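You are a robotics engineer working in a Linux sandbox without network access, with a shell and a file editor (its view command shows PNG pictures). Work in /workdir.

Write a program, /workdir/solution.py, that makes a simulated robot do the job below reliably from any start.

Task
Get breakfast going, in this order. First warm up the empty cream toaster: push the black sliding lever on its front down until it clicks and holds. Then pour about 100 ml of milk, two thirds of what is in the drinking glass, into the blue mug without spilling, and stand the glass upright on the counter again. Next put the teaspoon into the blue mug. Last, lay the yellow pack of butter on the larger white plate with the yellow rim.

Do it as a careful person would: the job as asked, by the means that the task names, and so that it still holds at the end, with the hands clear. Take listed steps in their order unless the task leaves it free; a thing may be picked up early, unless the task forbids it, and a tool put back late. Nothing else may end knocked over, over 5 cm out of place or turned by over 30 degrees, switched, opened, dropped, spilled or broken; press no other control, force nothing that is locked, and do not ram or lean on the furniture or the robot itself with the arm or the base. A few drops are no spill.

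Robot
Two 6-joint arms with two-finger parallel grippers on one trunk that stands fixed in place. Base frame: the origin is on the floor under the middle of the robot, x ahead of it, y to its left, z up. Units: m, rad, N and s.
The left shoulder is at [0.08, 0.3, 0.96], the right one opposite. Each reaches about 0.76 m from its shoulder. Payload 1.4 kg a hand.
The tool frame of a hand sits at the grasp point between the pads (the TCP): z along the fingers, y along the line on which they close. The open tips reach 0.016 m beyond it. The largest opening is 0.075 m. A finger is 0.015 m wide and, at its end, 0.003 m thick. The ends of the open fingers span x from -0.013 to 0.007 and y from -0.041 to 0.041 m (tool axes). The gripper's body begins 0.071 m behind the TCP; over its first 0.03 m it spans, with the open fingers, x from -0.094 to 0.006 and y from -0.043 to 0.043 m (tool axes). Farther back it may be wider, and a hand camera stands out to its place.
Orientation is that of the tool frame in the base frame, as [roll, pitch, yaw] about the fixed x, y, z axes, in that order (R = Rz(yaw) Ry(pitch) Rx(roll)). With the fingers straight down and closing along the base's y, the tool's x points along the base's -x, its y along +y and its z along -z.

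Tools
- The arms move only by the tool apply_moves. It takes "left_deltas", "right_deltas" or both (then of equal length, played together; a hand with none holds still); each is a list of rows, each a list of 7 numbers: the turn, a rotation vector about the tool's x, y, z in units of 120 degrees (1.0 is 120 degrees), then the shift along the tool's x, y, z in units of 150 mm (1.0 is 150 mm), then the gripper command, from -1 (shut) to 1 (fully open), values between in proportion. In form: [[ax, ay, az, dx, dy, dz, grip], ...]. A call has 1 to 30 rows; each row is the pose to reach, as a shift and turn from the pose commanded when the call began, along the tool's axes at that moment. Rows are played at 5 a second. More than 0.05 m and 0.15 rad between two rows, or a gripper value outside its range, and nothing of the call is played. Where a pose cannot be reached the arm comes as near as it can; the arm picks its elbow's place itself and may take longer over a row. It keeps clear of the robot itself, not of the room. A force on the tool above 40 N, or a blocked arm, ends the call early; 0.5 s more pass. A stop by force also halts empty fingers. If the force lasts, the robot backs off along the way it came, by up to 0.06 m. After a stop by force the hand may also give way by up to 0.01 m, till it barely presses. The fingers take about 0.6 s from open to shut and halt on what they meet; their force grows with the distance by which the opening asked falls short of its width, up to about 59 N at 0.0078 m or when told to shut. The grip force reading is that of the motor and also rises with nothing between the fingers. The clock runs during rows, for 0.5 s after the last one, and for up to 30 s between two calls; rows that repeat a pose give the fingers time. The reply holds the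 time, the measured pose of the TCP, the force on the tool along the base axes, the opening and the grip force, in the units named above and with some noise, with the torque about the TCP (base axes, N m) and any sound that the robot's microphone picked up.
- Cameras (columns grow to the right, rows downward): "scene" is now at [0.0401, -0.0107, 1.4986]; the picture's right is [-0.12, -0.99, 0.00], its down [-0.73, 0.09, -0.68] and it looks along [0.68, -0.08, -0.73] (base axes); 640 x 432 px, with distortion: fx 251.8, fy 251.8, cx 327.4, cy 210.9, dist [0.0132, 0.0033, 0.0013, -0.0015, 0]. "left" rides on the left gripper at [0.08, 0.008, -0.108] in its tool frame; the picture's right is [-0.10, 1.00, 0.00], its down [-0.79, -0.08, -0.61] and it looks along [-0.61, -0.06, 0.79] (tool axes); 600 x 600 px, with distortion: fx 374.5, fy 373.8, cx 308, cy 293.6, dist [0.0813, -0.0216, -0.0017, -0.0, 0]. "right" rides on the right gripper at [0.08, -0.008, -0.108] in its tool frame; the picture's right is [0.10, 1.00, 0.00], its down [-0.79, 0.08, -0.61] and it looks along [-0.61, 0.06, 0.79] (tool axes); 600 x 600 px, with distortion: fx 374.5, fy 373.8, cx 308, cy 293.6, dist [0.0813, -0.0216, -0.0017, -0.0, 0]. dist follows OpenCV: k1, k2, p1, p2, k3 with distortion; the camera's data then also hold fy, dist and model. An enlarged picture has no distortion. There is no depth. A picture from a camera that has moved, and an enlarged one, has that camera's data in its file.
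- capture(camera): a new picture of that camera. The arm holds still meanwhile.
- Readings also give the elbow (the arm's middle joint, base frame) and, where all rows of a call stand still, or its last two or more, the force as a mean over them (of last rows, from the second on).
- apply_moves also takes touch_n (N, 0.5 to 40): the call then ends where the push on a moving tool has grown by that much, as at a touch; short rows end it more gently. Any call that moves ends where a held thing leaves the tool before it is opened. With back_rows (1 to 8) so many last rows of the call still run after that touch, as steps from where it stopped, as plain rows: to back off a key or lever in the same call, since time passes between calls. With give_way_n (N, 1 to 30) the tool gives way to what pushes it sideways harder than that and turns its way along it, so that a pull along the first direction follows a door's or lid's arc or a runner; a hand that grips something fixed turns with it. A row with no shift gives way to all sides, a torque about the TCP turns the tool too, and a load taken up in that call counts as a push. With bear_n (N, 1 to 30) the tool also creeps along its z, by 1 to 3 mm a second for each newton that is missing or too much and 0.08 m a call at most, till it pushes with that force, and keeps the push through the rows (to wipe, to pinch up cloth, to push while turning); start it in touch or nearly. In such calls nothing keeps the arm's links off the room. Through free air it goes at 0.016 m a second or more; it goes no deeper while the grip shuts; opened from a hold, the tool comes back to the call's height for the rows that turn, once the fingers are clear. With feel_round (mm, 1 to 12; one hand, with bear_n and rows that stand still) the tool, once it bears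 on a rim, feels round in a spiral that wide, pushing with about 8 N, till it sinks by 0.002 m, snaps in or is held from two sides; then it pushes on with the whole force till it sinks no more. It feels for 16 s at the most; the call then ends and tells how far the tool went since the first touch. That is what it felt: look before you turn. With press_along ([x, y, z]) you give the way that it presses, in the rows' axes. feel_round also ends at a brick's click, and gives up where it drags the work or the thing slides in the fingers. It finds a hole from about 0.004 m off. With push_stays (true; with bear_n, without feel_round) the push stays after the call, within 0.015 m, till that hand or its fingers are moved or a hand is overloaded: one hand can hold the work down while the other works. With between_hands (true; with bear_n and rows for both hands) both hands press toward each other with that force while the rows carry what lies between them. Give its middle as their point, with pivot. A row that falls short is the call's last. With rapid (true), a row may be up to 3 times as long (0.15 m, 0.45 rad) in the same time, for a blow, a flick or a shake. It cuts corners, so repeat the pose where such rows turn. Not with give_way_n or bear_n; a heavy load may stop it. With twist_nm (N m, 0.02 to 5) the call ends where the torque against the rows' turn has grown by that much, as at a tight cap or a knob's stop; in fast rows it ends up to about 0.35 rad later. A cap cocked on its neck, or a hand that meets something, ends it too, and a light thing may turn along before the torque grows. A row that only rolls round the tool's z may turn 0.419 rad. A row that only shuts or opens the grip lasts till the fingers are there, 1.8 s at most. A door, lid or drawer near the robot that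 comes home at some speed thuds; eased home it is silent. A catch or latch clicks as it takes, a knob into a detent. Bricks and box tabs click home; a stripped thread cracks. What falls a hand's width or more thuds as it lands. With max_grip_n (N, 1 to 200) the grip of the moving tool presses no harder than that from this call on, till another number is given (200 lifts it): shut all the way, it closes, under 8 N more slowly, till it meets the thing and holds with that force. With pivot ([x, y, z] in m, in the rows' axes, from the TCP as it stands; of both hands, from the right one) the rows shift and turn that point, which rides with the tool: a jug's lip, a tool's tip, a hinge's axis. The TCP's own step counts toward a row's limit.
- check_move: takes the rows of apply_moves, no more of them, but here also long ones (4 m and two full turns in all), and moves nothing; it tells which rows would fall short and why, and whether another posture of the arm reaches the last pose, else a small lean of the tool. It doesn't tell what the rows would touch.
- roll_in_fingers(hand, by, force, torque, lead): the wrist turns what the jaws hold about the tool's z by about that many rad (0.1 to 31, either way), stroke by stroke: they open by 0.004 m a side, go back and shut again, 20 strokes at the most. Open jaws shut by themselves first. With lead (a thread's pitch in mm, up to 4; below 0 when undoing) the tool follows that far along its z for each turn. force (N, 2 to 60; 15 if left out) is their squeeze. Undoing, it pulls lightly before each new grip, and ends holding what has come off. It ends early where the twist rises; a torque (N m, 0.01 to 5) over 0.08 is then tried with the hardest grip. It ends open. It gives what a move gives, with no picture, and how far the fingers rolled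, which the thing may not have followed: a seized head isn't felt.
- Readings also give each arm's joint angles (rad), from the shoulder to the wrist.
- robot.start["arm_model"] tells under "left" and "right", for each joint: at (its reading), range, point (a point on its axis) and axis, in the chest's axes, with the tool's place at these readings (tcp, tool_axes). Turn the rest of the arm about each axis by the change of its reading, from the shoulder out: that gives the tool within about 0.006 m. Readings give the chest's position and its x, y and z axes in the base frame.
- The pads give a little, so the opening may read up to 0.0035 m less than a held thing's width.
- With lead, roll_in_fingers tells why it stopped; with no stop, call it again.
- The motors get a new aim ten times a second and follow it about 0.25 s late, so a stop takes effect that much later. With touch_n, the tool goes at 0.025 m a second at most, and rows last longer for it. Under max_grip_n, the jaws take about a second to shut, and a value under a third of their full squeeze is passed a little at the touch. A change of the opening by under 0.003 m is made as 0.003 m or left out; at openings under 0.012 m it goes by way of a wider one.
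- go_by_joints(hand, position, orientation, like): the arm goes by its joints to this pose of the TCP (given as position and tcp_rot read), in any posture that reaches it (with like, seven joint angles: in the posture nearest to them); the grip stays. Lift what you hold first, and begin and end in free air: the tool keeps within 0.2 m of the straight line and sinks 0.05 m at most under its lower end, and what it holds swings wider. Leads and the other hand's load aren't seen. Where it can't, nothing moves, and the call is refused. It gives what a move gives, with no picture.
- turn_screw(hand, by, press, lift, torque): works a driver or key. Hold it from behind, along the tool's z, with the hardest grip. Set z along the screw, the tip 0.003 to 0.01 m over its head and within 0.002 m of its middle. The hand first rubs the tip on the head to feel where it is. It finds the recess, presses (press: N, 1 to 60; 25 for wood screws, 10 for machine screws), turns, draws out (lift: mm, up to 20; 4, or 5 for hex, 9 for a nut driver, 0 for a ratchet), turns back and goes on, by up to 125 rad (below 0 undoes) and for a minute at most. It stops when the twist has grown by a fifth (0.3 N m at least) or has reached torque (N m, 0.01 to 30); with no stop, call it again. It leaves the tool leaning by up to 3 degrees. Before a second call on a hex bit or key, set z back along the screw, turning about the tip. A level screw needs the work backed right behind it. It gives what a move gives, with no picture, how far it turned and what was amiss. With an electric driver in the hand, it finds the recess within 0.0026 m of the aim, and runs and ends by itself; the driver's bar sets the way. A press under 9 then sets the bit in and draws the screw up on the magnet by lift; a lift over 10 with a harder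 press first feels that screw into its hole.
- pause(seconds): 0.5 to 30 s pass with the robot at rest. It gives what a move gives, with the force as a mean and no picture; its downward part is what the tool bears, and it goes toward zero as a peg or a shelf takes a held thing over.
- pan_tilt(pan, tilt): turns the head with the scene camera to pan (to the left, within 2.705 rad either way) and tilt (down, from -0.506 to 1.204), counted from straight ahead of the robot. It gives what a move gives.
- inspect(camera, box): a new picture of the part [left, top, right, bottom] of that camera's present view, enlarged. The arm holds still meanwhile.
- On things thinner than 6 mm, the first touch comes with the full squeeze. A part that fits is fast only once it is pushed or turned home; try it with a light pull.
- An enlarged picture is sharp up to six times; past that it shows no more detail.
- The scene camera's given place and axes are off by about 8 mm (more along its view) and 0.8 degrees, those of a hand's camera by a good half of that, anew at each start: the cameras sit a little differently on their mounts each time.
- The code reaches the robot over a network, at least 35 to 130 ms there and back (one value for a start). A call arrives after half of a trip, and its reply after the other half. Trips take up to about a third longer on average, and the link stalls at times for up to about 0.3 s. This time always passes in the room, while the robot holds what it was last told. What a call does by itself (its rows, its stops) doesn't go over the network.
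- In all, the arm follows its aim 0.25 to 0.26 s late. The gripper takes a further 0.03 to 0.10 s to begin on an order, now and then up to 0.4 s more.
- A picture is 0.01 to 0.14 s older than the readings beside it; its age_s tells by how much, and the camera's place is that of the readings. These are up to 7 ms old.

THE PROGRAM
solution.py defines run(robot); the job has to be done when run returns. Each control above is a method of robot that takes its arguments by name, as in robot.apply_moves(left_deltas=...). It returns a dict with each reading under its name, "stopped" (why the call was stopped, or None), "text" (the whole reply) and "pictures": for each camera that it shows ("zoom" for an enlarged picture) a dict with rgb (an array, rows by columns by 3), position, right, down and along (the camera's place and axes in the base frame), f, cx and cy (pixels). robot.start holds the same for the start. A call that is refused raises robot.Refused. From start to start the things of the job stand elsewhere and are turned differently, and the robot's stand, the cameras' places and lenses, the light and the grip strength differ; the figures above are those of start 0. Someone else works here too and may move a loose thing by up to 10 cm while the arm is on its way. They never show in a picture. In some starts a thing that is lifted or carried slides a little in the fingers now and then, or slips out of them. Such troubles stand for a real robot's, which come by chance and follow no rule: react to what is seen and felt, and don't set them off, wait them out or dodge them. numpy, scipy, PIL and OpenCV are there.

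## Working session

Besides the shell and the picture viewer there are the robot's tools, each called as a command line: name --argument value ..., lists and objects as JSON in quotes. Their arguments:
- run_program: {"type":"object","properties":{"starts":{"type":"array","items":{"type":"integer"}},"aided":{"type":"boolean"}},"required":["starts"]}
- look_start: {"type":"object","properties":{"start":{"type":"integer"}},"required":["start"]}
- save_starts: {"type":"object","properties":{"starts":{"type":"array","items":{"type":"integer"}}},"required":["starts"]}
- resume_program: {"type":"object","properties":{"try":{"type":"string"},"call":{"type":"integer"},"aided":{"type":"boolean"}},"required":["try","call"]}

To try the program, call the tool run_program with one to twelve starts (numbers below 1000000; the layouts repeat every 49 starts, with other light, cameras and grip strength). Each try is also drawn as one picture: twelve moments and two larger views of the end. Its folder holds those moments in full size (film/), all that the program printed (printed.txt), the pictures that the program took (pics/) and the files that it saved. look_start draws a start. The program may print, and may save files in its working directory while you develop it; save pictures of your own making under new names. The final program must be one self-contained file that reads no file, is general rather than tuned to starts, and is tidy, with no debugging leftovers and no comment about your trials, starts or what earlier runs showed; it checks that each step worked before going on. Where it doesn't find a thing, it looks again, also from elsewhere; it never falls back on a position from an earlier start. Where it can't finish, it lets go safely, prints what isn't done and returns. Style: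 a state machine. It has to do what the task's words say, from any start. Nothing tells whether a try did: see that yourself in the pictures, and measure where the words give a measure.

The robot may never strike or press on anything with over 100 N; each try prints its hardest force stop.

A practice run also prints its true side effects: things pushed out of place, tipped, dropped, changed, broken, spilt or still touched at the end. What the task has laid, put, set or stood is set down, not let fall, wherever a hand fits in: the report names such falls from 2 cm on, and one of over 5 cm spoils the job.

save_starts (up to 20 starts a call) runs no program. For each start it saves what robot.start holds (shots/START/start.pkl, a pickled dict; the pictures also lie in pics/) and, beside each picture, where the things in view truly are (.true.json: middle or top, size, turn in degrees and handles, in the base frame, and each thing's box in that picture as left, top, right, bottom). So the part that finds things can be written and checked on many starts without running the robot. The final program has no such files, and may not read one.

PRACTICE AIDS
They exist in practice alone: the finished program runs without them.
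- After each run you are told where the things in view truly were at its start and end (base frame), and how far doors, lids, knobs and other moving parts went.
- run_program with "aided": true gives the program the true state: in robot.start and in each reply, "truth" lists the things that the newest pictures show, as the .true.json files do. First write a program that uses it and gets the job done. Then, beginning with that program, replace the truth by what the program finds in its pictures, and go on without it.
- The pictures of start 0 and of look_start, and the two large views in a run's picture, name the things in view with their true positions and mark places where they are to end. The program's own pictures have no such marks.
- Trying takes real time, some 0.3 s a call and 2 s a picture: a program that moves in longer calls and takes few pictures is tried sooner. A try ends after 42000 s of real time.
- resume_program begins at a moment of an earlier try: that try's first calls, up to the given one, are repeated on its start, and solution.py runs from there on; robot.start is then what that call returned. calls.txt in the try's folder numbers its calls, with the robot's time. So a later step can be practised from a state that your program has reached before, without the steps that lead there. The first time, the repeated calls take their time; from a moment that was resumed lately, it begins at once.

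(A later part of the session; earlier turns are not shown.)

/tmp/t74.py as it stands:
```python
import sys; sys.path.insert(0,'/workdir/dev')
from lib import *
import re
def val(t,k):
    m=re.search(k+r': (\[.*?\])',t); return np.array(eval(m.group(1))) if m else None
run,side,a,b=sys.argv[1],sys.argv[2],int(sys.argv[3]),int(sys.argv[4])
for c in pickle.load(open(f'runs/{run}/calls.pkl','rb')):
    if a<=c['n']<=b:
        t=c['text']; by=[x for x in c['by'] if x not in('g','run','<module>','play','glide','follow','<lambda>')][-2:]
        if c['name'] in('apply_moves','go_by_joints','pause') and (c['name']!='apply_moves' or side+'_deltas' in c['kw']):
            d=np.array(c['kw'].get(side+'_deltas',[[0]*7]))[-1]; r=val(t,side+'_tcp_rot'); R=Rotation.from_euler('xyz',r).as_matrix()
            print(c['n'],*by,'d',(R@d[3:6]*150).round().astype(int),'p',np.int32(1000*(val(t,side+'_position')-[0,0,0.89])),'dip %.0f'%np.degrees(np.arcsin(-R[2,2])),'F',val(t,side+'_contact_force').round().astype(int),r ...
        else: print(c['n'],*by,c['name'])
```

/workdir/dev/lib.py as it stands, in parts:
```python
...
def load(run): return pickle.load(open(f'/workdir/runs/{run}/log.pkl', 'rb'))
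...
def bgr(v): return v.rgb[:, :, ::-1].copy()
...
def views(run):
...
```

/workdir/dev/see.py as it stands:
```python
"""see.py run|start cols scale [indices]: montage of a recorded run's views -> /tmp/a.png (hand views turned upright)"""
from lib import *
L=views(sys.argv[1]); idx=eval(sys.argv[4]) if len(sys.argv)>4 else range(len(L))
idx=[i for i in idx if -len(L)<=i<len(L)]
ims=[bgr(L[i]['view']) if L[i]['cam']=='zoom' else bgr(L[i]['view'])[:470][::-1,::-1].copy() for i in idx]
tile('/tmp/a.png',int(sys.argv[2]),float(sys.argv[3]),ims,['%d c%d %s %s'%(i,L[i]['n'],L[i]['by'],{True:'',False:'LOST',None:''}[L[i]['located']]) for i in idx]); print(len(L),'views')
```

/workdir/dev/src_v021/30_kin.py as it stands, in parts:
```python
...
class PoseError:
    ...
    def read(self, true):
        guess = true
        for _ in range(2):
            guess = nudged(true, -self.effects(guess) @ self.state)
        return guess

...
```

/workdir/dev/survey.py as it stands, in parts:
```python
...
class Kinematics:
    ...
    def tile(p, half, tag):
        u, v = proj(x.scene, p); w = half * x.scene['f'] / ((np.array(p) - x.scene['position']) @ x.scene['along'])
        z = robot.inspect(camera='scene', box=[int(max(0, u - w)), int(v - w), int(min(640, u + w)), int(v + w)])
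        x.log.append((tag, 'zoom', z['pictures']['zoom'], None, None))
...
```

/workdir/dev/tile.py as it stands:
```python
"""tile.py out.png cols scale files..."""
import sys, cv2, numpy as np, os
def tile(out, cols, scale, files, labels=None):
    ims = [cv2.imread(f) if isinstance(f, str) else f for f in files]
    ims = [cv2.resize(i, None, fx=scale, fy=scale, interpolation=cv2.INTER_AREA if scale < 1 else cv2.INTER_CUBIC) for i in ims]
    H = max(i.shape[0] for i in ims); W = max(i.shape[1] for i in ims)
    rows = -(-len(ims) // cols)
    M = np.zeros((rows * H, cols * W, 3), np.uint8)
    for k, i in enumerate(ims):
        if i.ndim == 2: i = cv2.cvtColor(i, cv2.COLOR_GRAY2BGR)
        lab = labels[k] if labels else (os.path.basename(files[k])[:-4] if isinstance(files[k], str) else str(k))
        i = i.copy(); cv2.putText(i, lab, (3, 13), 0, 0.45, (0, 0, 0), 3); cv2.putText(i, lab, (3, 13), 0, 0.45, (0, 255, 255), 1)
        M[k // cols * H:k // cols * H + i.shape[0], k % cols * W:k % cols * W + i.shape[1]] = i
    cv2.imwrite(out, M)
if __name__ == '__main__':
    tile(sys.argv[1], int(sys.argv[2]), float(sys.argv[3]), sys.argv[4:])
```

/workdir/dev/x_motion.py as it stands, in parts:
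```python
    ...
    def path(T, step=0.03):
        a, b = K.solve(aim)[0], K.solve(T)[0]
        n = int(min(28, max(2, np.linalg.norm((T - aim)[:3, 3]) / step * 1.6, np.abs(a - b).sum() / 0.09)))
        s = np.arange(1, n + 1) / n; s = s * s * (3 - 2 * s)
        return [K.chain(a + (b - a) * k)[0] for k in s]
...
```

```bash
cd /workdir && python3 /tmp/t74.py 021_start16 right 39 112 | cut -c1-140; cat runs/021_start16/printed.txt | cut -c1-1500; python3 - <<'E'
import sys; sys.path.insert(0,'dev')
from lib import *
L=load('021_start16')
print([(i,e['n'],e['by'][:8],e['cam'][0]) for i,e in enumerate(L)])
E
```

```text
39 ready travel d [-365  413  -78] p [550 -62  69] dip 60 F [-7 -4 -2] 0.075
40 look picture capture
41 approach travel d [-164 -120  -35] p [ 442 -219  139] dip 27 F [3 1 2] 0.075
42 look picture capture
43 approach go d [ 51   6 -57] p [ 489 -210   82] dip 27 F [-6 -2 -2] 0.075
44 look picture capture
45 approach settle d [ 3 -1  5] p [ 494 -210   89] dip 26 F [-1  1  1] 0.075
46 approach settle d [ 0 -1 -1] p [ 493 -212   88] dip 26 F [-3  0 -1] 0.075
47 enter proceed d [ 43   9 -24] p [ 535 -204   63] dip 27 F [-4 -1  0] 0.075
48 look picture capture
49 hold grip d [0 0 0] p [ 535 -203   63] dip 27 F [-4 -1  0] 0.0678
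50 look picture capture
51 look picture capture
52 take_glass go d [ 8  5 58] p [ 531 -203   80] dip 29 F [ 0 -1 -6] 0.0678
53 look picture capture
54 pour_milk travel d [95  9 -3] p [ 632 -189  109] dip 23 F [-4  0 -1] 0.0692
55 look picture capture
56 pour_milk d [ 28 -29  -6] p [ 658 -214  125] dip 30 F [-8  0 -5] 0.0692
57 look picture capture
58 pour_milk settle d [ 0 -4  8] p [ 658 -219  132] dip 29 F [-8  2 -5] 0.0692
59 pour_milk settle d [0 0 3] p [ 658 -219  132] dip 29 F [-7  1 -5] 0.0692
60 pour_milk d [ 0 -7 -4] p [ 665 -225  140] dip 23 F [-6  2 -4] 0.0691
61 pour_milk d [0 0 0] p [ 665 -225  140] dip 23 F [-6  2 -4] 0.069
62 pour_milk proceed d [  8   1 -39] p [ 645 -189  112] dip 24 F [ 5  1 -2] 0.0688
63 look picture capture
64 recover travel d [-91 -11 -16] p [ 558 -196  112] dip 21 F [ 5  1 -1] 0.0682
65 set_down go d [ 0  0 -8] p [ 559 -196  112] dip 20 F [3 0 1] 0.0682
66 look picture capture
67 set_down settle d [ -5  -2 -11] p [ 559 -197  112] dip 19 F [4 0 2] 0.0682
68 set_down settle d [ -4  -1 -10] p [ 559 -196  111] dip 19 F [2 0 0] 0.0682
69 set_down settle d [ -4  -1 -10] p [ 558 -197  110] dip 20 F [3 1 1] 0.0682
70 recover travel d [-5 -1 -4] p [ 556 -197  109] dip 21 F [1 1 0] 0.0682
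71 set_down go d [ 0  0 -8] p [ 556 -197  109] dip 21 F [3 1 5] 0.0682
72 look picture capture
73 set_down settle d [-2 -1 -9] p [ 556 -197  109] dip 20 F [2 0 6] 0.0682
74 set_down settle d [-2  0 -8] p [ 556 -197  108] dip 20 F [4 0 6] 0.0682
75 set_down settle d [-2 -1 -7] p [ 556 -198  108] dip 20 F [3 0 7] 0.0682
76 set_down settle d [-2  0 -7] p [ 556 -198  108] dip 20 F [1 0 8] 0.0682
77 recover travel d [-2  0 -1] p [ 555 -198  107] dip 22 F [-1  0  5] 0.0682
78 set_down go d [ 0  0 -8] p [ 555 -197  106] dip 21 F [1 0 9] 0.0682
79 look picture capture
80 set_down settle d [-2 -1 -6] p [ 555 -196  106] dip 21 F [ 2  0 10] 0.0682
81 set_down settle d [-1 -1 -6] p [ 555 -197  106] dip 20 F [-1 -1  9] 0.0682
82 set_down settle d [-1 -1 -6] p [ 555 -197  105] dip 21 F [ 0  0 10] 0.0682
83 set_down settle d [-1 -1 -5] p [ 555 -197  105] dip 21 F [-2 -1  9] 0.0682
84 recover set_down d [ -1   2 -13] p [ 557 -195  104] dip 19 F [ 2  1 12] 0.0681
85 recover travel d [-3 -2  3] p [ 556 -196  103] dip 22 F [0 0 9] 0.0681
86 set_down go d [ 0  0 -8] p [ 556 -196  103] dip 21 F [ 2  1 13] 0.0681
87 look picture capture
88 set_down settle d [-3 -2 -3] p [ 556 -196  103] dip 21 F [ 3  1 12] 0.0681
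89 set_down settle d [-2 -2 -3] p [ 556 -197  102] dip 21 F [ 1  2 11] 0.0681
90 set_down settle d [-2 -1 -3] p [ 556 -197  102] dip 21 F [ 4  3 11] 0.0681
91 set_down settle d [-2 -1 -3] p [ 556 -197  102] dip 21 F [ 4  2 12] 0.0681
92 recover set_down d [  3   3 -23] p [ 556 -195  102] dip 18 F [-1  1 16] 0.0681 heard: pop
93 recover travel d [-1 -2  5] p [ 556 -196  100] dip 23 F [-3  1 15] 0.068
94 set_down go d [ 0  0 -8] p [ 555 -196   98] dip 22 F [-1  2 18] 0.068
95 look picture capture
96 recover set_down d [ -8  -2 -35] p [ 555 -196   92] dip 20 F [ 0  2 19] 0.068
97 look picture capture
98 recover set_down d [ 1  0 -9] p [ 554 -196   92] dip 18 F [-1  0 20] 0.068
99 look picture capture
100 let_go grip d [0 0 0] p [ 526 -203   28] dip 30 F [1 0 1] 0.075 stopped in row 2 (righ
101 let_go grip d [0 0 0] p [ 522 -204   24] dip 31 F [1 0 1] 0.075
102 recover let_go d [-41  -8  27] p [ 480 -212   44] dip 32 F [ 3  2 -1] 0.075
103 park travel d [-301  -25  272] p [ 234 -524  119] dip 75 F [ 1  1 -2] 0.075
104 park rebase d [0 0 0] p [ 235 -526  118] dip 73 F [ 4 -4  4] 0.075
105 glance zoom inspect
106 glance zoom inspect
107 spoon_is_in zoom inspect
108 glance zoom inspect
109 glance zoom inspect
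110 glance zoom inspect
111 approach grip apply_moves
112 approach travel apply_moves
[32 stopped: stopped in row 5 (left hand): the force on the tool passed its limit at 40 N (the readings are from after the stop); the commanded pose is now the measured one] press_lever: the left arm fell short: stopped in row 5 (left hand): the force on the tool passed its limit at 40 N (the readings are from after the stop); the commanded pose is now the measured one
glass 67.8 slid 8 slid 33 slid None pour_milk: the glass is not as expected in the fingers
recover: the right arm fell short: it is held up or out of its reach
recover: the right arm fell short: it is held up or out of its reach
recover: the right arm fell short: it is held up or out of its reach
[92 heard: pop] recover: the right arm fell short: it is held up or out of its reach
[100 stopped: stopped in row 2 (right hand): the force on the tool passed its limit at 188 N (the readings are from after the stop); the commanded pose is now the measured one] recover: the right arm fell short: stopped in row 2 (right hand): the force on the tool passed its limit at 188 N (the readings are from after the stop); the commanded pose is now the measured one
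dark 2 spoon 4.7 pass 2.9 dark 2 take_spoon: the spoon is not seen where it was
dark 3 take_spoon: the fingers missed the spoon
dark 3 take_spoon: the fingers missed the spoon
dark 6 take_spoon: the fingers missed the spoon
dark 3 take_spoon: the fingers missed the spoon
dark 4 Not done: put the teaspoon into the mug
Not done: lay the butter on the plate
lost 12/41 
[(0, 5, 'survey', 'z'), (1, 6, 'survey', 'z'), (2, 7, 'survey', 'z'), (3, 8, 'survey', 'z'), (4, 9, 'scan', 'z'), (5, 10, 'toaster_', 'z'), (6, 13, 'ready', 'l'), (7, 16, 'press_le', 'l'), (8, 19, 'press_le', 'l'), (9, 35, 'toaster_', 'z'), (10, 36, 'glance', 'z'), (11, 37, 'glance', 'z'), (12, 40, 'ready', 'r'), (13, 42, 'approach', 'r'), (14, 44, 'approach', 'r'), (15, 48, 'approach', 'r'), (16, 50, 'hold', 'r'), (17, 51, 'weigh_gl', 'r'), (18, 53, 'weigh_gl', 'r'), (19, 55, 'weigh_gl', 'r'), (20, 57, 'pour_mil', 'r'), (21, 63, 'weigh_gl', 'r'), (22, 66, 'set_down', 'r'), (23, 72, 'set_down', 'r'), (24, 79, 'set_down', 'r'), (25, 87, 'set_down', 'r'), (26, 95, 'set_down', 'r'), (27, 97, 'set_down', 'r'), (28, 99, 'set_down', 'r'), (29, 105, 'glance', 'z'), (30, 106, 'glance', 'z'), (31, 107, 'spoon_is', 'z'), (32, 108, 'glance', 'z'), (33, 109, 'glance', 'z'), (34, 110, 'glance', 'z'), (35, 113, 'approach', 'l'), (36, 115, 'approach', 'l'), (37, 119, 'approach', 'l'), (38, 122, 'hold', 'l'), (39, 126, 'pass_spo', 'l'), (40, 129, 'pass_spo', 'r'), (41, 135, 'pass_spo', 'r'), (42, 141, 'glance', 'z'), (43, 143, 'put_spoo', 'r'), (44, 149, 'glance', 'z'), (45, 150, 'spoon_is', 'z'), (46, 151, 'glance', 'z'), (47, 152, 'scan', 'z'), (48, 153, 'scan', 'z'), (49, 154, 'scan', 'z'), (50, 155, 'scan', 'z'), (51, 156, 'scan', 'z'), (52, 157, 'scan', 'z'), (53, 158, 'scan', 'z'), (54, 159, 'scan', 'z'), (55, 160, 'scan',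 'z'), (56, 161, 'scan', 'z'), (57, 162, 'scan', 'z'), (58, 163, 'scan', 'z'), (59, 164, 'glance', 'z'), (60, 165, 'glance', 'z'), (61, 166, 'glance', 'z'), (62, 167, 'scan', 'z'), (63, 168, 'scan', 'z'), (64, 171, 'approach', 'l'), (65, 174, 'glance', 'z'), (66, 175, 'spoon_is', 'z'), (67, 176, 'glance', 'z'), (68, 177, 'glance', 'z'), (69, 178, 'glance', 'z'), (70, 179, 'scan', 'z'), (71, 180, 'scan', 'z'), (72, 183, 'approach', 'l'), (73, 185, 'approach', 'l'), (74, 189, 'approach', 'l'), (75, 196, 'glance', 'z'), (76, 197, 'spoon_is', 'z'), (77, 198, 'glance', 'z'), (78, 199, 'glance', 'z'), (79, 200, 'glance', 'z'), (80, 201, 'scan', 'z'), (81, 202, 'scan', 'z'), (82, 205, 'approach', 'l'), (83, 207, 'approach', 'l'), (84, 210, 'approach', 'l'), (85, 218, 'glance', 'z'), (86, 219, 'spoon_is', 'z'), (87, 220, 'glance', 'z'), (88, 221, 'glance', 'z'), (89, 222, 'glance', 'z'), (90, 223, 'scan', 'z'), (91, 224, 'scan', 'z'), (92, 227, 'approach', 'l'), (93, 229, 'approach', 'l'), (94, 232, 'approach', 'l'), (95, 240, 'glance', 'z'), (96, 241, 'spoon_is', 'z'), (97, 242, 'glance', 'z'), (98, 243, 'glance', 'z'), (99, 244, 'glance', 'z'), (100, 245, 'scan', 'z'), (101, 246, 'scan', 'z'), (102, 249, 'approach', 'l'), (103, 251, 'approach', 'l'), (104, 257, 'approach', 'l'), (105, 264, 'glance', 'z'), (106, 265, 'spoon_is', 'z'), (107, 266, 'glance', 'z'), (108, 267, 'glance', 'z'), (109, 268, 'glance', 'z'), (110, 269, 'scan', 'z'), (111, 270, 'scan', 'z')]
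```

```bash
cd /workdir && python3 dev/see.py 021_start16 4 0.62 "[16,17,18,19,20,21,22,25,26,28,29,31]"; sed -n 1,210p src/22_solids.py
```

```text
112 views


def hull_of(pixels):
    """The convex hull's corners, and the outward normals of the sides that begin at them."""
    corners = pixels[cv2.convexHull(pixels.astype(np.float32), returnPoints=False).ravel()]
    sides = np.roll(corners, -1, 0) - corners
    return corners, unit(np.column_stack([sides[:, 1], -sides[:, 0]]) + 1e-9)


def fit_solid(view, shape, x, scale, strength, reaches=(0.016, 0.008, 0.004, 0.002)):
    """Moves a convex solid, given by its points shape(x), till its outline lies on the picture's edges.

    Returns x and the share of the outline that is borne out."""
    x, share = np.array(x, float), 0.0
    for reach in reaches:
        points = shape(x)
        if ((points - view.eye) @ view.T[:3, 2]).min() < 0.02:
            return x, 0.0
        corners, normals = hull_of(view.project(points))
        ends = np.vstack([corners, corners[:1]])
        run = np.concatenate([[0], np.cumsum(np.linalg.norm(np.diff(ends, axis=0), axis=1))])
        at = (np.arange(120) + 0.5) / 120 * run[-1]
        spots = np.column_stack([np.interp(at, run, ends[:, k]) for k in (0, 1)])
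        normals = normals[np.searchsorted(run, at) - 1]
        metre = 1 / view.pixel_size(points.mean(0))
        offsets = np.arange(-reach * metre - 8, reach * metre + 2.1, 0.5)
        lines = spots[:, None] + offsets[:, None] * normals[:, None]
        edge = (strength(lines) * view.shows(lines + 2 * normals[:, None]) * view.shows(lines))[:, 16:-4]
        visible = view.shows(spots + 3 * normals)
        found = visible & (edge.max(1) > 1)
        edge = edge * np.exp(-0.5 * (offsets[16:-4] / (reach * metre)) ** 2)
        hits = lines[np.arange(120), 16 + edge.argmax(1)][found]
        if len(hits) < 20:
            return x, 0.0

        def misfit(step):
            corners, normals = hull_of(view.project(shape(x + step * scale)))
            return np.concatenate([(hits @ normals.T - (corners * normals).sum(1)).max(1) / (reach * metre / 4), 0.3 * step])

        best = optimize.least_squares(misfit, np.zeros(len(x)), loss="cauchy", max_nfev=15, diff_step=1e-3)
        x = x + best.x * scale
        share = (np.abs(best.fun[:len(hits)]) * reach / 4 < 0.0012).sum() / max(visible.sum(), 80)
    return x, share


def falling(image, least):
    """Edge strength for fit_solid: the image's value drops on the way out."""
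    return lambda lines: -ndimage.gaussian_filter1d(sample(image, lines), 2, order=1, axis=1) / least


def thick_spots(view, mask, height, least, most):
    """Middles of the parts of a mask whose inscribed circle has a radius within these bounds."""
    depth = cv2.distanceTransform(np.pad(mask.astype(np.uint8), 1), cv2.DIST_L2, 5)[1:-1, 1:-1]
    spots = []
    for _ in range(8):
        _, radius, _, middle = cv2.minMaxLoc(depth)
        place = view.drop(middle, height)
        if radius < 4:
            break
        if least < radius * view.pixel_size(place) < most and 0.3 < place[0] < 0.95 and abs(place[1]) < 0.8:
            spots.append(place[:2])
        cv2.circle(depth, middle, int(1.6 * radius), 0, -1)
    return spots


def filled(mask):
    """The mask with the holes of its parts closed."""
    return ndimage.binary_fill_holes(cv2.morphologyEx(mask.astype(np.uint8), cv2.MORPH_CLOSE, np.ones((5, 5))))


def mug_shape(x):
    return np.vstack([circle(MUG_RADIUS - 0.002, 0.002, 40), circle(MUG_RADIUS, MUG_HEIGHT - 0.001, 40)]) + on_counter(x)


def find_mug(view, hints=()):
    """The blue mug's foot, and the bearings that its handle may have."""
    tint = view.tint("blue")
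    blue = (tint > 0.27) & view.free
    seeds = [foot[:2] for foot in hints]
    for part in blobs(blue, 400)[:2]:
        body = cv2.fillConvexPoly(np.zeros(blue.shape, np.uint8), cv2.convexHull(pixels_of(part).astype(np.int32)), 1)
        seeds += [spot for share in (0.5, 0.25) for spot in thick_spots(view, body, share * MUG_HEIGHT, 0.02, 0.07)[:1]]
    found = [fit_solid(view, mug_shape, seed, 0.02, falling(tint, 0.02)) for seed in seeds]
    found = [(x, share) for x, share in found if share and blue[view.silhouette(mug_shape(x)) & view.free].mean() > 0.3]
    x, share = max(found, key=lambda f: f[1], default=(None, 0))
    if share < 0.45:
        return None
    return on_counter(x), handle_bearings(view, x, blue)


def handle_bearings(view, foot, blue):
    """The bearings that the mug's handle may have: one where it stands out from the body, else all those that don't."""
    loop = [(0.052, 0.068), (0.06, 0.068), (0.068, 0.065), (0.075, 0.056), (0.075, 0.044), (0.07, 0.033), (0.06, 0.025), (0.052, 0.023)]
    pixels = view.project(np.stack([circle(*spot, 36) for spot in loop], 1) + on_counter(foot))
    telling = sample((view.free & ~view.silhouette(mug_shape(foot), 2)).astype(np.float32), pixels) > 0.99
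    hit = sample(cv2.dilate(blue.astype(np.float32), np.ones((5, 5))), pixels) > 0.5
    score = (telling * np.where(hit, 1, -1)).sum(1)
    bearings = np.arange(36) * np.pi / 18
    return bearings[score >= (score.max() if score.max() >= 2 else -1)]


def mug_is_missing(view, foot):
    """Whether the view shows something other than blue where the mug's wall should be."""
    wall = view.silhouette(np.vstack([circle(MUG_RADIUS - 0.007, height) for height in (0.008, 0.07)]) + foot)
    wall &= view.free & ~view.silhouette(circle(MUG_RADIUS + 0.004, MUG_HEIGHT) + foot)
    return wall.sum() * view.pixel_size(foot) ** 2 > 0.0003 and (view.tint("blue")[wall] > 0.2).mean() < 0.85


def dark_in_mug(view, foot):
    """The area of thin dark things that show against the mug's white inside."""
    size, grey = view.pixel_size(foot + MUG_HEIGHT * UP), blur(view.grey, 0.7)
    inside = view.silhouette(circle(MUG_RADIUS - 0.007, MUG_HEIGHT) + foot) & view.free
    beside = cv2.morphologyEx(grey * inside, cv2.MORPH_CLOSE, np.ones((int(0.014 / size),) * 2))
    return (inside & (grey < 0.7 * beside)).sum() * size ** 2


def butter_points(rounding=0.004):
    """The pack's rounded corners in the frame of its underside."""
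    signs, ways = np.column_stack(combinations(*[[-1, 1]] * 3)), unit(np.column_stack(combinations(*[[0, 1]] * 3))[1:-1])
    return (signs[:, None] * (BUTTER / 2 - rounding + (rounding - 0.0003) * ways)).reshape(-1, 3) + BUTTER[2] / 2 * UP


def resting(x, plate):
    """The frame that the butter takes at a place and bearing, on the counter or the plate."""
    along, across = combinations(np.linspace(-0.047, 0.047, 21), np.linspace(-0.028, 0.028, 13))
    heights = ground(carry(lying(x), np.column_stack([along, across, 0 * along])), plate)
    height, rise, lean = optimize.linprog([1, 0, 0], -np.column_stack([1 + 0 * along, along, across]), -heights, bounds=(None, None)).x
    return lying(x, height) @ pose(R=turn([lean, -rise, 0]))


def find_butter(view, plate, hint=None):
    """The frame of the butter's underside: x along its length. No outline is sought where the plate's ring would blend with it."""
    view, tint = copy.copy(view), view.tint("yellow")
    yellow = cv2.morphologyEx(((tint > 0.4) & view.free).astype(np.uint8), cv2.MORPH_CLOSE, np.ones((5, 5)))
    for hole in blobs(filled(yellow) & (yellow == 0), 1):
        if hole.sum() * view.pixel_size(view.drop(pixels_of(hole).mean(0), 0.04)) ** 2 < 0.0015:
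            yellow[hole] = 1
    inner, outer = (view.silhouette(circle(RING_RADIUS + side * 0.01, RING_HEIGHT + side * 0.002) + plate) for side in (-1, 1))
    view.free = view.free & (inner | ~outer)

    def fit(x, scale, coarse):
        for reaches in (coarse, (0.004, 0.002)):
            corners = carry(inverse(lying(x)) @ resting(x, plate), butter_points())
            x, share = fit_solid(view, lambda x: carry(lying(x), corners), x, np.array(scale), falling(tint, 0.025), reaches)
        inside, near, far = (view.silhouette(carry(lying(x), corners), grow) & view.free for grow in (0, 5, 12))
        return x, share * (yellow[inside].sum() > 0.8 * inside.sum() and yellow[far & ~near].sum() < 0.15 * (far & ~near).sum())

    best, top = None, 0.55
    if hint is not None:
        x, share = fit([*hint[:2, 3], bearing(hint[:3, 0])], (0.005, 0.005, 0.03), (0.008,))
        best, top = (x, share + 0.2) if share > 0.5 else (best, top)
    for spot in thick_spots(view, yellow, 0.025, 0.017, 0.06)[:3] if top < 0.9 else []:
        for yaw in degrees(0, 135, 45):
            x, share = fit([*spot, yaw], (0.02, 0.02, 0.5), (0.02, 0.016, 0.008))
            best, top = (x, share) if share > top else (best, top)
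    return None if best is None else resting(best, plate)


def milk_shape(depth):
    """The column of milk in the frame of the glass's foot."""
    return np.vstack([circle(BORE, GLASS_FLOOR, 40), circle(BORE + BORE_TAPER * depth, GLASS_FLOOR + depth, 40)])


def first_edge(view):
    """Edge strength for fit_solid: the first change of colour on the way out of an even patch."""
    image = view.rgb.astype(np.float32)

    def strength(lines):
        values = sample(image, lines)
        change = np.linalg.norm(ndimage.gaussian_filter1d(values, 2, order=1, axis=1), axis=-1)
        behind = np.roll(ndimage.uniform_filter1d(change, 10, axis=1), 10, axis=1)
        return np.sqrt(np.maximum(change / (behind + 1.0) - 1, 0))

    return strength


def find_glass(view, hints=()):
    """The glass's foot and the depth of the milk in it."""
    grey = blur(view.grey, 1.0)
    rough = np.sqrt(np.maximum(blur(grey ** 2, 3) - blur(grey, 3) ** 2, 0)) / (blur(grey, 3) + 1)
    colour = blur(view.rgb.astype(np.float32), 2)
    pale = (np.ptp(colour, axis=-1) < 0.28 * colour.max(-1)) & (grey > 0.9 * np.median(grey)) & view.free
    even = filled(cv2.morphologyEx((pale & (rough < 0.06)).astype(np.uint8), cv2.MORPH_CLOSE, np.ones((9, 9))) & pale)
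    shape, found = lambda x: milk_shape(abs(x[2])) + on_counter(x), []
    seeds = [[*seed, depth] for seed in thick_spots(view, even, 0.035, 0.012, 0.042) for depth in (0.025, 0.055)]
    for seed in [[*foot[:2], depth] for foot, depth in hints] + seeds:
        x, share = fit_solid(view, shape, seed, 0.02, first_edge(view), (0.012, 0.008, 0.004, 0.002))
        if share > 0.4 and 0.004 < x[2] < 0.09:
            inside = view.silhouette(shape(x)) & view.free
            under = view.silhouette(shape(x) - 0.012 * UP) & ~view.silhouette(shape(x) - 0.003 * UP)
            found.append((share * pale[inside].sum() ** 2 / (inside.sum() + 1) ** 2 * (1 - even[under].sum() / (under.sum() + 1)), *x))
    best = max(found, default=(0,))
    return (on_counter(best[1:]), best[3]) if best[0] > 0.45 else None


def refit_glass(view, frame, axis, depth):
    """The frame of a held glass that may have slid, or turned about the fingers' axis, and the depth of its milk."""
    def moved(x):
        hinge = pose(frame[:3, 3] + 0.06 * frame[:3, 2])
        return shifted(hinge @ pose(R=turn(axis * x[3])) @ inverse(hinge) @ frame, x[:3])

    def shape(x):
        T, points = moved(x), milk_shape(abs(x[4]))
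        points[40:, 2] -= points[40:, :2] @ T[2, :2] / T[2, 2]
        return carry(T, points)

    scale, edge = np.array([0.005, 0.005, 0.01, 0.04, 0.02]), first_edge(view)
    seeds = [[0, 0, -slid, 0, guess] for slid in (0, 0.012) for guess in (depth, depth + 0.012, depth / 2)]
    x, share = max((fit_solid(view, shape, seed, scale, edge, (0.012, 0.008, 0.004, 0.002)) for seed in seeds), key=lambda fit: fit[1])
    return (moved(x), abs(x[4])) if share > 0.6 else None
```

View /tmp/a.png

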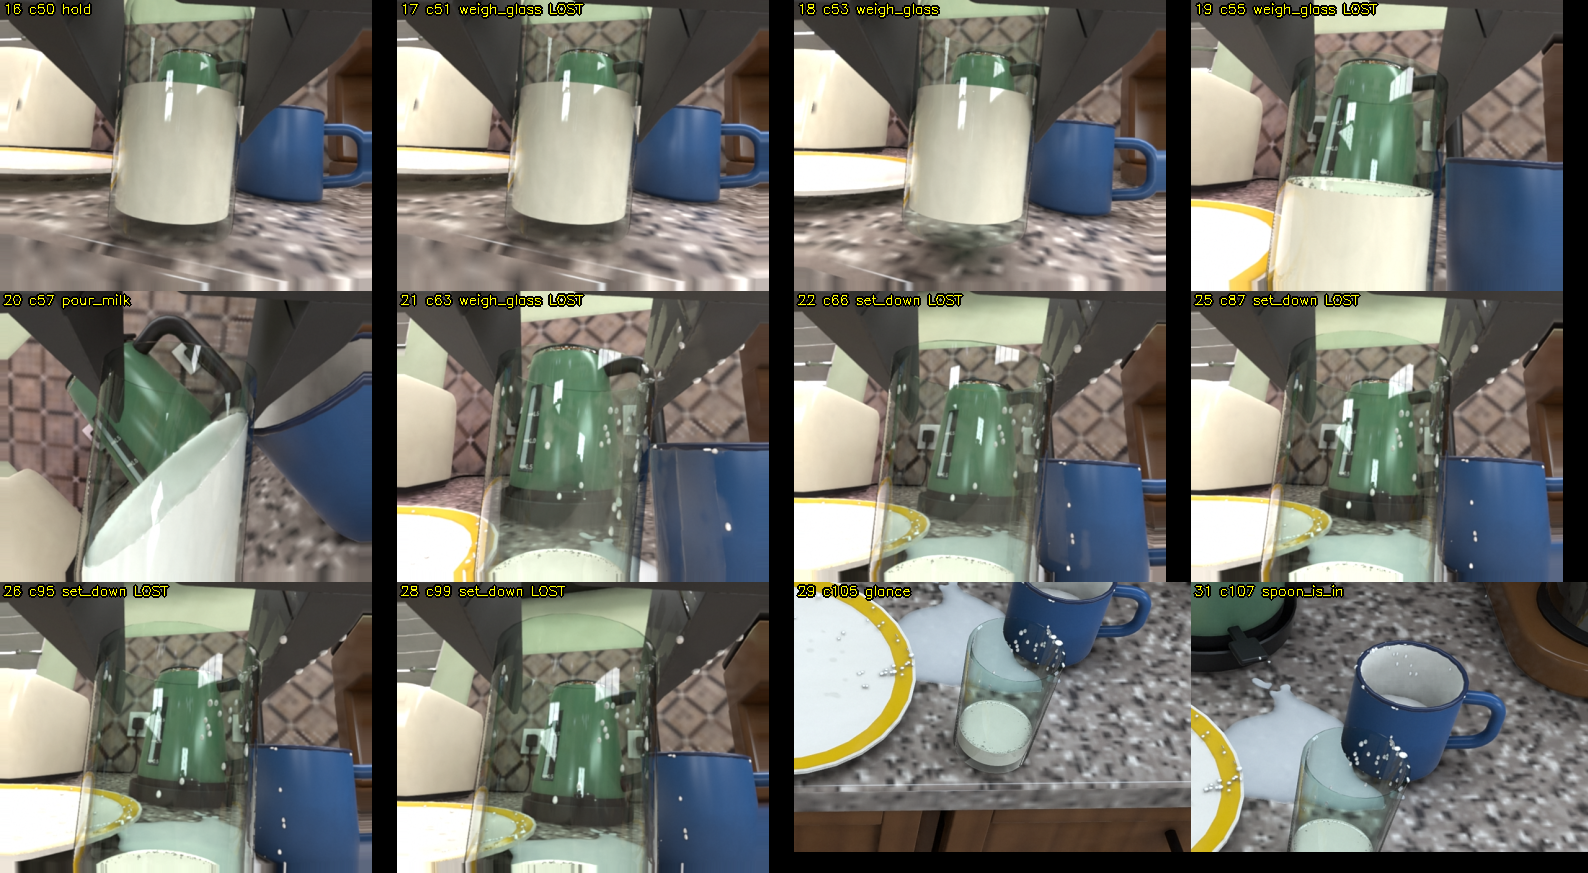

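```bash
cd /workdir && cat > /tmp/t80.py <<'E'
import sys,glob,os; sys.path.insert(0,'/workdir/dev')
from lib import *
import re
for f in sorted(glob.glob('runs/0[12]*_start*/calls.pkl')):
    C=pickle.load(open(f,'rb')); out=[]
    for c in C:
        if c['name'] in('apply_moves','pause') and any(b in c['by'] for b in('take_glass','pour_milk','stand_glass','set_down')):
            m=re.search(r'right_opening: (\S+)',c['text']); o=float(m.group(1))
            if 0.06<o<0.074 and 'left_deltas' not in c['kw']: out.append('%.1f'%(o*1000))
    run=f.split('/')[1]; p=open(f'runs/{run}/printed.txt').read() if os.path.exists(f'runs/{run}/printed.txt') else ''
    if out:
        o=[x for i,x in enumerate(out) if i==0 or x!=out[i-1]]
        print(run,' '.join(o[:14]),'|',re.findall(r'slid (\w+)',p))
E
python3 /tmp/t80.py; ls runs/021_start16 runs/021_start16/film | head -40
```

```text
013_start24 68.4 68.8 68.4 | []
014_start19 68.9 68.6 | ['13', '9']
014_start24 68.4 | []
018_start14 65.8 65.7 65.5 | ['7']
018_start15 67.4 | []
018_start19 67.8 67.2 | []
018_start24 67.6 | ['7', '9']
018_start3 67.2 67.0 66.5 | []
018_start4 66.5 66.4 | ['8']
018_start55 67.3 | []
018_start56 64.4 | []
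021_start14 65.4 65.3 | ['7', '9', '8']
021_start16 67.8 69.2 69.1 69.0 68.8 68.2 68.1 68.0 | ['8', '33', 'None']
021_start24 67.6 67.2 | ['8', '8']
021_start28 67.2 | []
021_start31 67.4 67.6 67.4 | []
021_start32 68.1 67.8 | ['19', '8']
021_start37 67.5 67.3 67.0 | []
021_start7 64.7 64.5 | []
runs/021_start16:
calls.pkl
calls.txt
film
film.png
log.pkl
pics
printed.txt
solution.py

runs/021_start16/film:
00_0s.png
01_25s.png
02_44s.png
03_73s.png
04_108s.png
05_136s.png
06_160s.png
07_201s.png
08_255s.png
09_316s.png
10_371s.png
11_450s.png
```

```bash
cd /workdir && cat > /tmp/t81.py <<'E'
import sys,glob,os; sys.path.insert(0,'/workdir/dev')
from lib import *
ims=[];lab=[]
for f in sorted(glob.glob('runs/01[48]_start*/log.pkl')+glob.glob('runs/021_start*/log.pkl')):
    run=f.split('/')[1]; L=views(run)
    k=[i for i,e in enumerate(L) if e['by']=='put_spoon']
    if not k: continue
    e=[e for e in L[k[0]:] if e['by']=='spoon_is_in']
    if not e: continue
    im=bgr(e[0]['view']); ims.append(im[40:340,170:470].copy()); lab.append(run)
tile('/tmp/a.png',6,0.85,ims,lab)
E
python3 /tmp/t81.py; cat src/21_spoon.py
```

```text
def spoon_outline(grow=0.0):
    """Short lines round the handle and round the bowl, in the spoon's frame: x toward the bowl, origin on the counter."""
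    along = np.linspace(SPOON_HANDLE[0, 0], SPOON_HANDLE[-1, 0] - grow, 31)
    height, half = (np.interp(along, SPOON_HANDLE[:, 0], SPOON_HANDLE[:, k]) for k in (1, 2))
    left, right = (np.column_stack([along, side * (half + grow), height]) for side in (1, -1))
    bowl = circle(1, 0, 44)[np.arange(-20, 21)] * [SPOON_BOWL[3] + grow, SPOON_BOWL[2] + grow, 0] + [SPOON_BOWL[0], 0, SPOON_BOWL[1]]
    handle = np.concatenate([left[::-1], np.linspace(left[0], right[0], 5)[1:-1] - (grow, 0, 0), right])
    return [np.stack([line[:-1], line[1:]], 1) for line in (handle, bowl)]


def sharpness(view):
    """Polished steel shows much finer detail than the stone does."""
    grey = blur(view.grey, 0.6)
    detail = np.abs(grey - blur(grey, 1.3)) / (blur(grey, 12) + 10)
    printed = np.zeros(grey.shape, np.uint8)
    for part in blobs(blur(np.float32(view.tint("yellow") > 0.4), 4) > 0.45, 100):
        printed |= part & (part.sum() * view.pixel_size(view.drop(pixels_of(part).mean(0))) ** 2 > 0.0008)
    return np.tanh(blur(detail, 0.8) / 0.05) * (cv2.dilate(printed, np.ones((9, 9))) == 0)


def steel(view):
    """For each pixel: its sharpness, the cosine and sine of twice the angle at which its edge runs, and whether it is free."""
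    x, y = (ndimage.gaussian_filter(np.log(view.grey + 20), 0.7, order=order) for order in ((0, 1), (1, 0)))
    power = x * x + y * y + 0.012 ** 2
    return np.float32(np.dstack([sharpness(view), (y * y - x * x) / power, -2 * x * y / power, np.ones_like(x)]) * view.free[..., None])


def spoon_match(view, cues, frame, outlines=(spoon_outline(), spoon_outline(0.007))):
    """How much the handle and the bowl stand out from what is round them."""
    def level(lines, share):
        ends = view.project(carry(frame, lines))
        sharp, cosine, sine, free = sample(cues, ends.mean(1)).T
        twice = 2 * bearing(ends[:, 1] - ends[:, 0])
        return (sharp + share * (cosine * np.cos(twice) + sine * np.sin(twice))).sum() / max(free.sum(), 0.6 * len(lines)) / 2

    return np.array([level(on, 1.0) - level(off, 0.5) for on, off in zip(*outlines)])


def fit_spoon(view, seeds, lift):
    """The frame that shows a lying spoon best, of those near the seeds, and how clearly it shows its handle and its bowl."""
    sizes = (max(0.0015 / view.pixel_size(on_counter(seeds[0])), 1.5), 0.8)
    cues, found = [blur(steel(view), size) for size in sizes], []
    for x in seeds:
        for image, step in zip(cues, (0.003, 0.001)):
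            x = simplex(lambda x: -np.sort(spoon_match(view, image, lying(x, lift))) @ (0.7, 0.3), x, (step, step, 15 * step)).x
        found.append((lying(x, lift), spoon_match(view, cues[-1], lying(x, lift))))
    return max(found, key=lambda fit: np.sort(fit[1]) @ (0.8, 0.2))


def find_spoon(view, near, reach, lift, last):
    """The frame of the spoon that lies within reach of a point, or None. At its last frame a faint likeness will do."""
    grid, rim = Grid(np.array(near[:2]) - reach - 0.1, np.array(near[:2]) + reach + 0.1, 0.002), 50
    layer = grid.draw(view, blur(sharpness(view) * np.float32(view.free), 0.002 / view.pixel_size(near)), lift + 0.008)[0]
    size, (handle, bowl) = np.array(grid.shape) - 2 * rim, spoon_outline(-0.003)
    parts = np.array_split(handle[1:30:2, 0] * (1, 0, 1), 3) + np.array_split(bowl[::2, 0], 4)
    around, seeds = np.concatenate(spoon_outline(0.011))[::3, 0], []
    for yaw in degrees(0, 355, 5):
        def mean_at(points):
            seen = view.drop(view.project(carry(lying([*near[:2], yaw], lift), points)), lift + 0.008) - near
            return np.mean([layer[i:i + size[0], j:j + size[1]] for i, j in np.int32(np.round(seen[:, :2] / grid.cell).clip(-rim, rim)) + rim], 0)

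        values = np.array([mean_at(part) for part in parts])
        score = values.mean(0) + values.min(0) - 2 * mean_at(around)
        seeds.append((score.max(), *grid.place(np.array(np.unravel_index(score.argmax(), score.shape)) + rim)[:2], yaw))
    frame, likeness = fit_spoon(view, [seed[1:] for seed in sorted(seeds, reverse=True)[:8]], lift)
    return frame if likeness.min() > 0.4 or last is not None and moved(last, frame) < 0.012 and likeness.mean() > 0.25 else None
```

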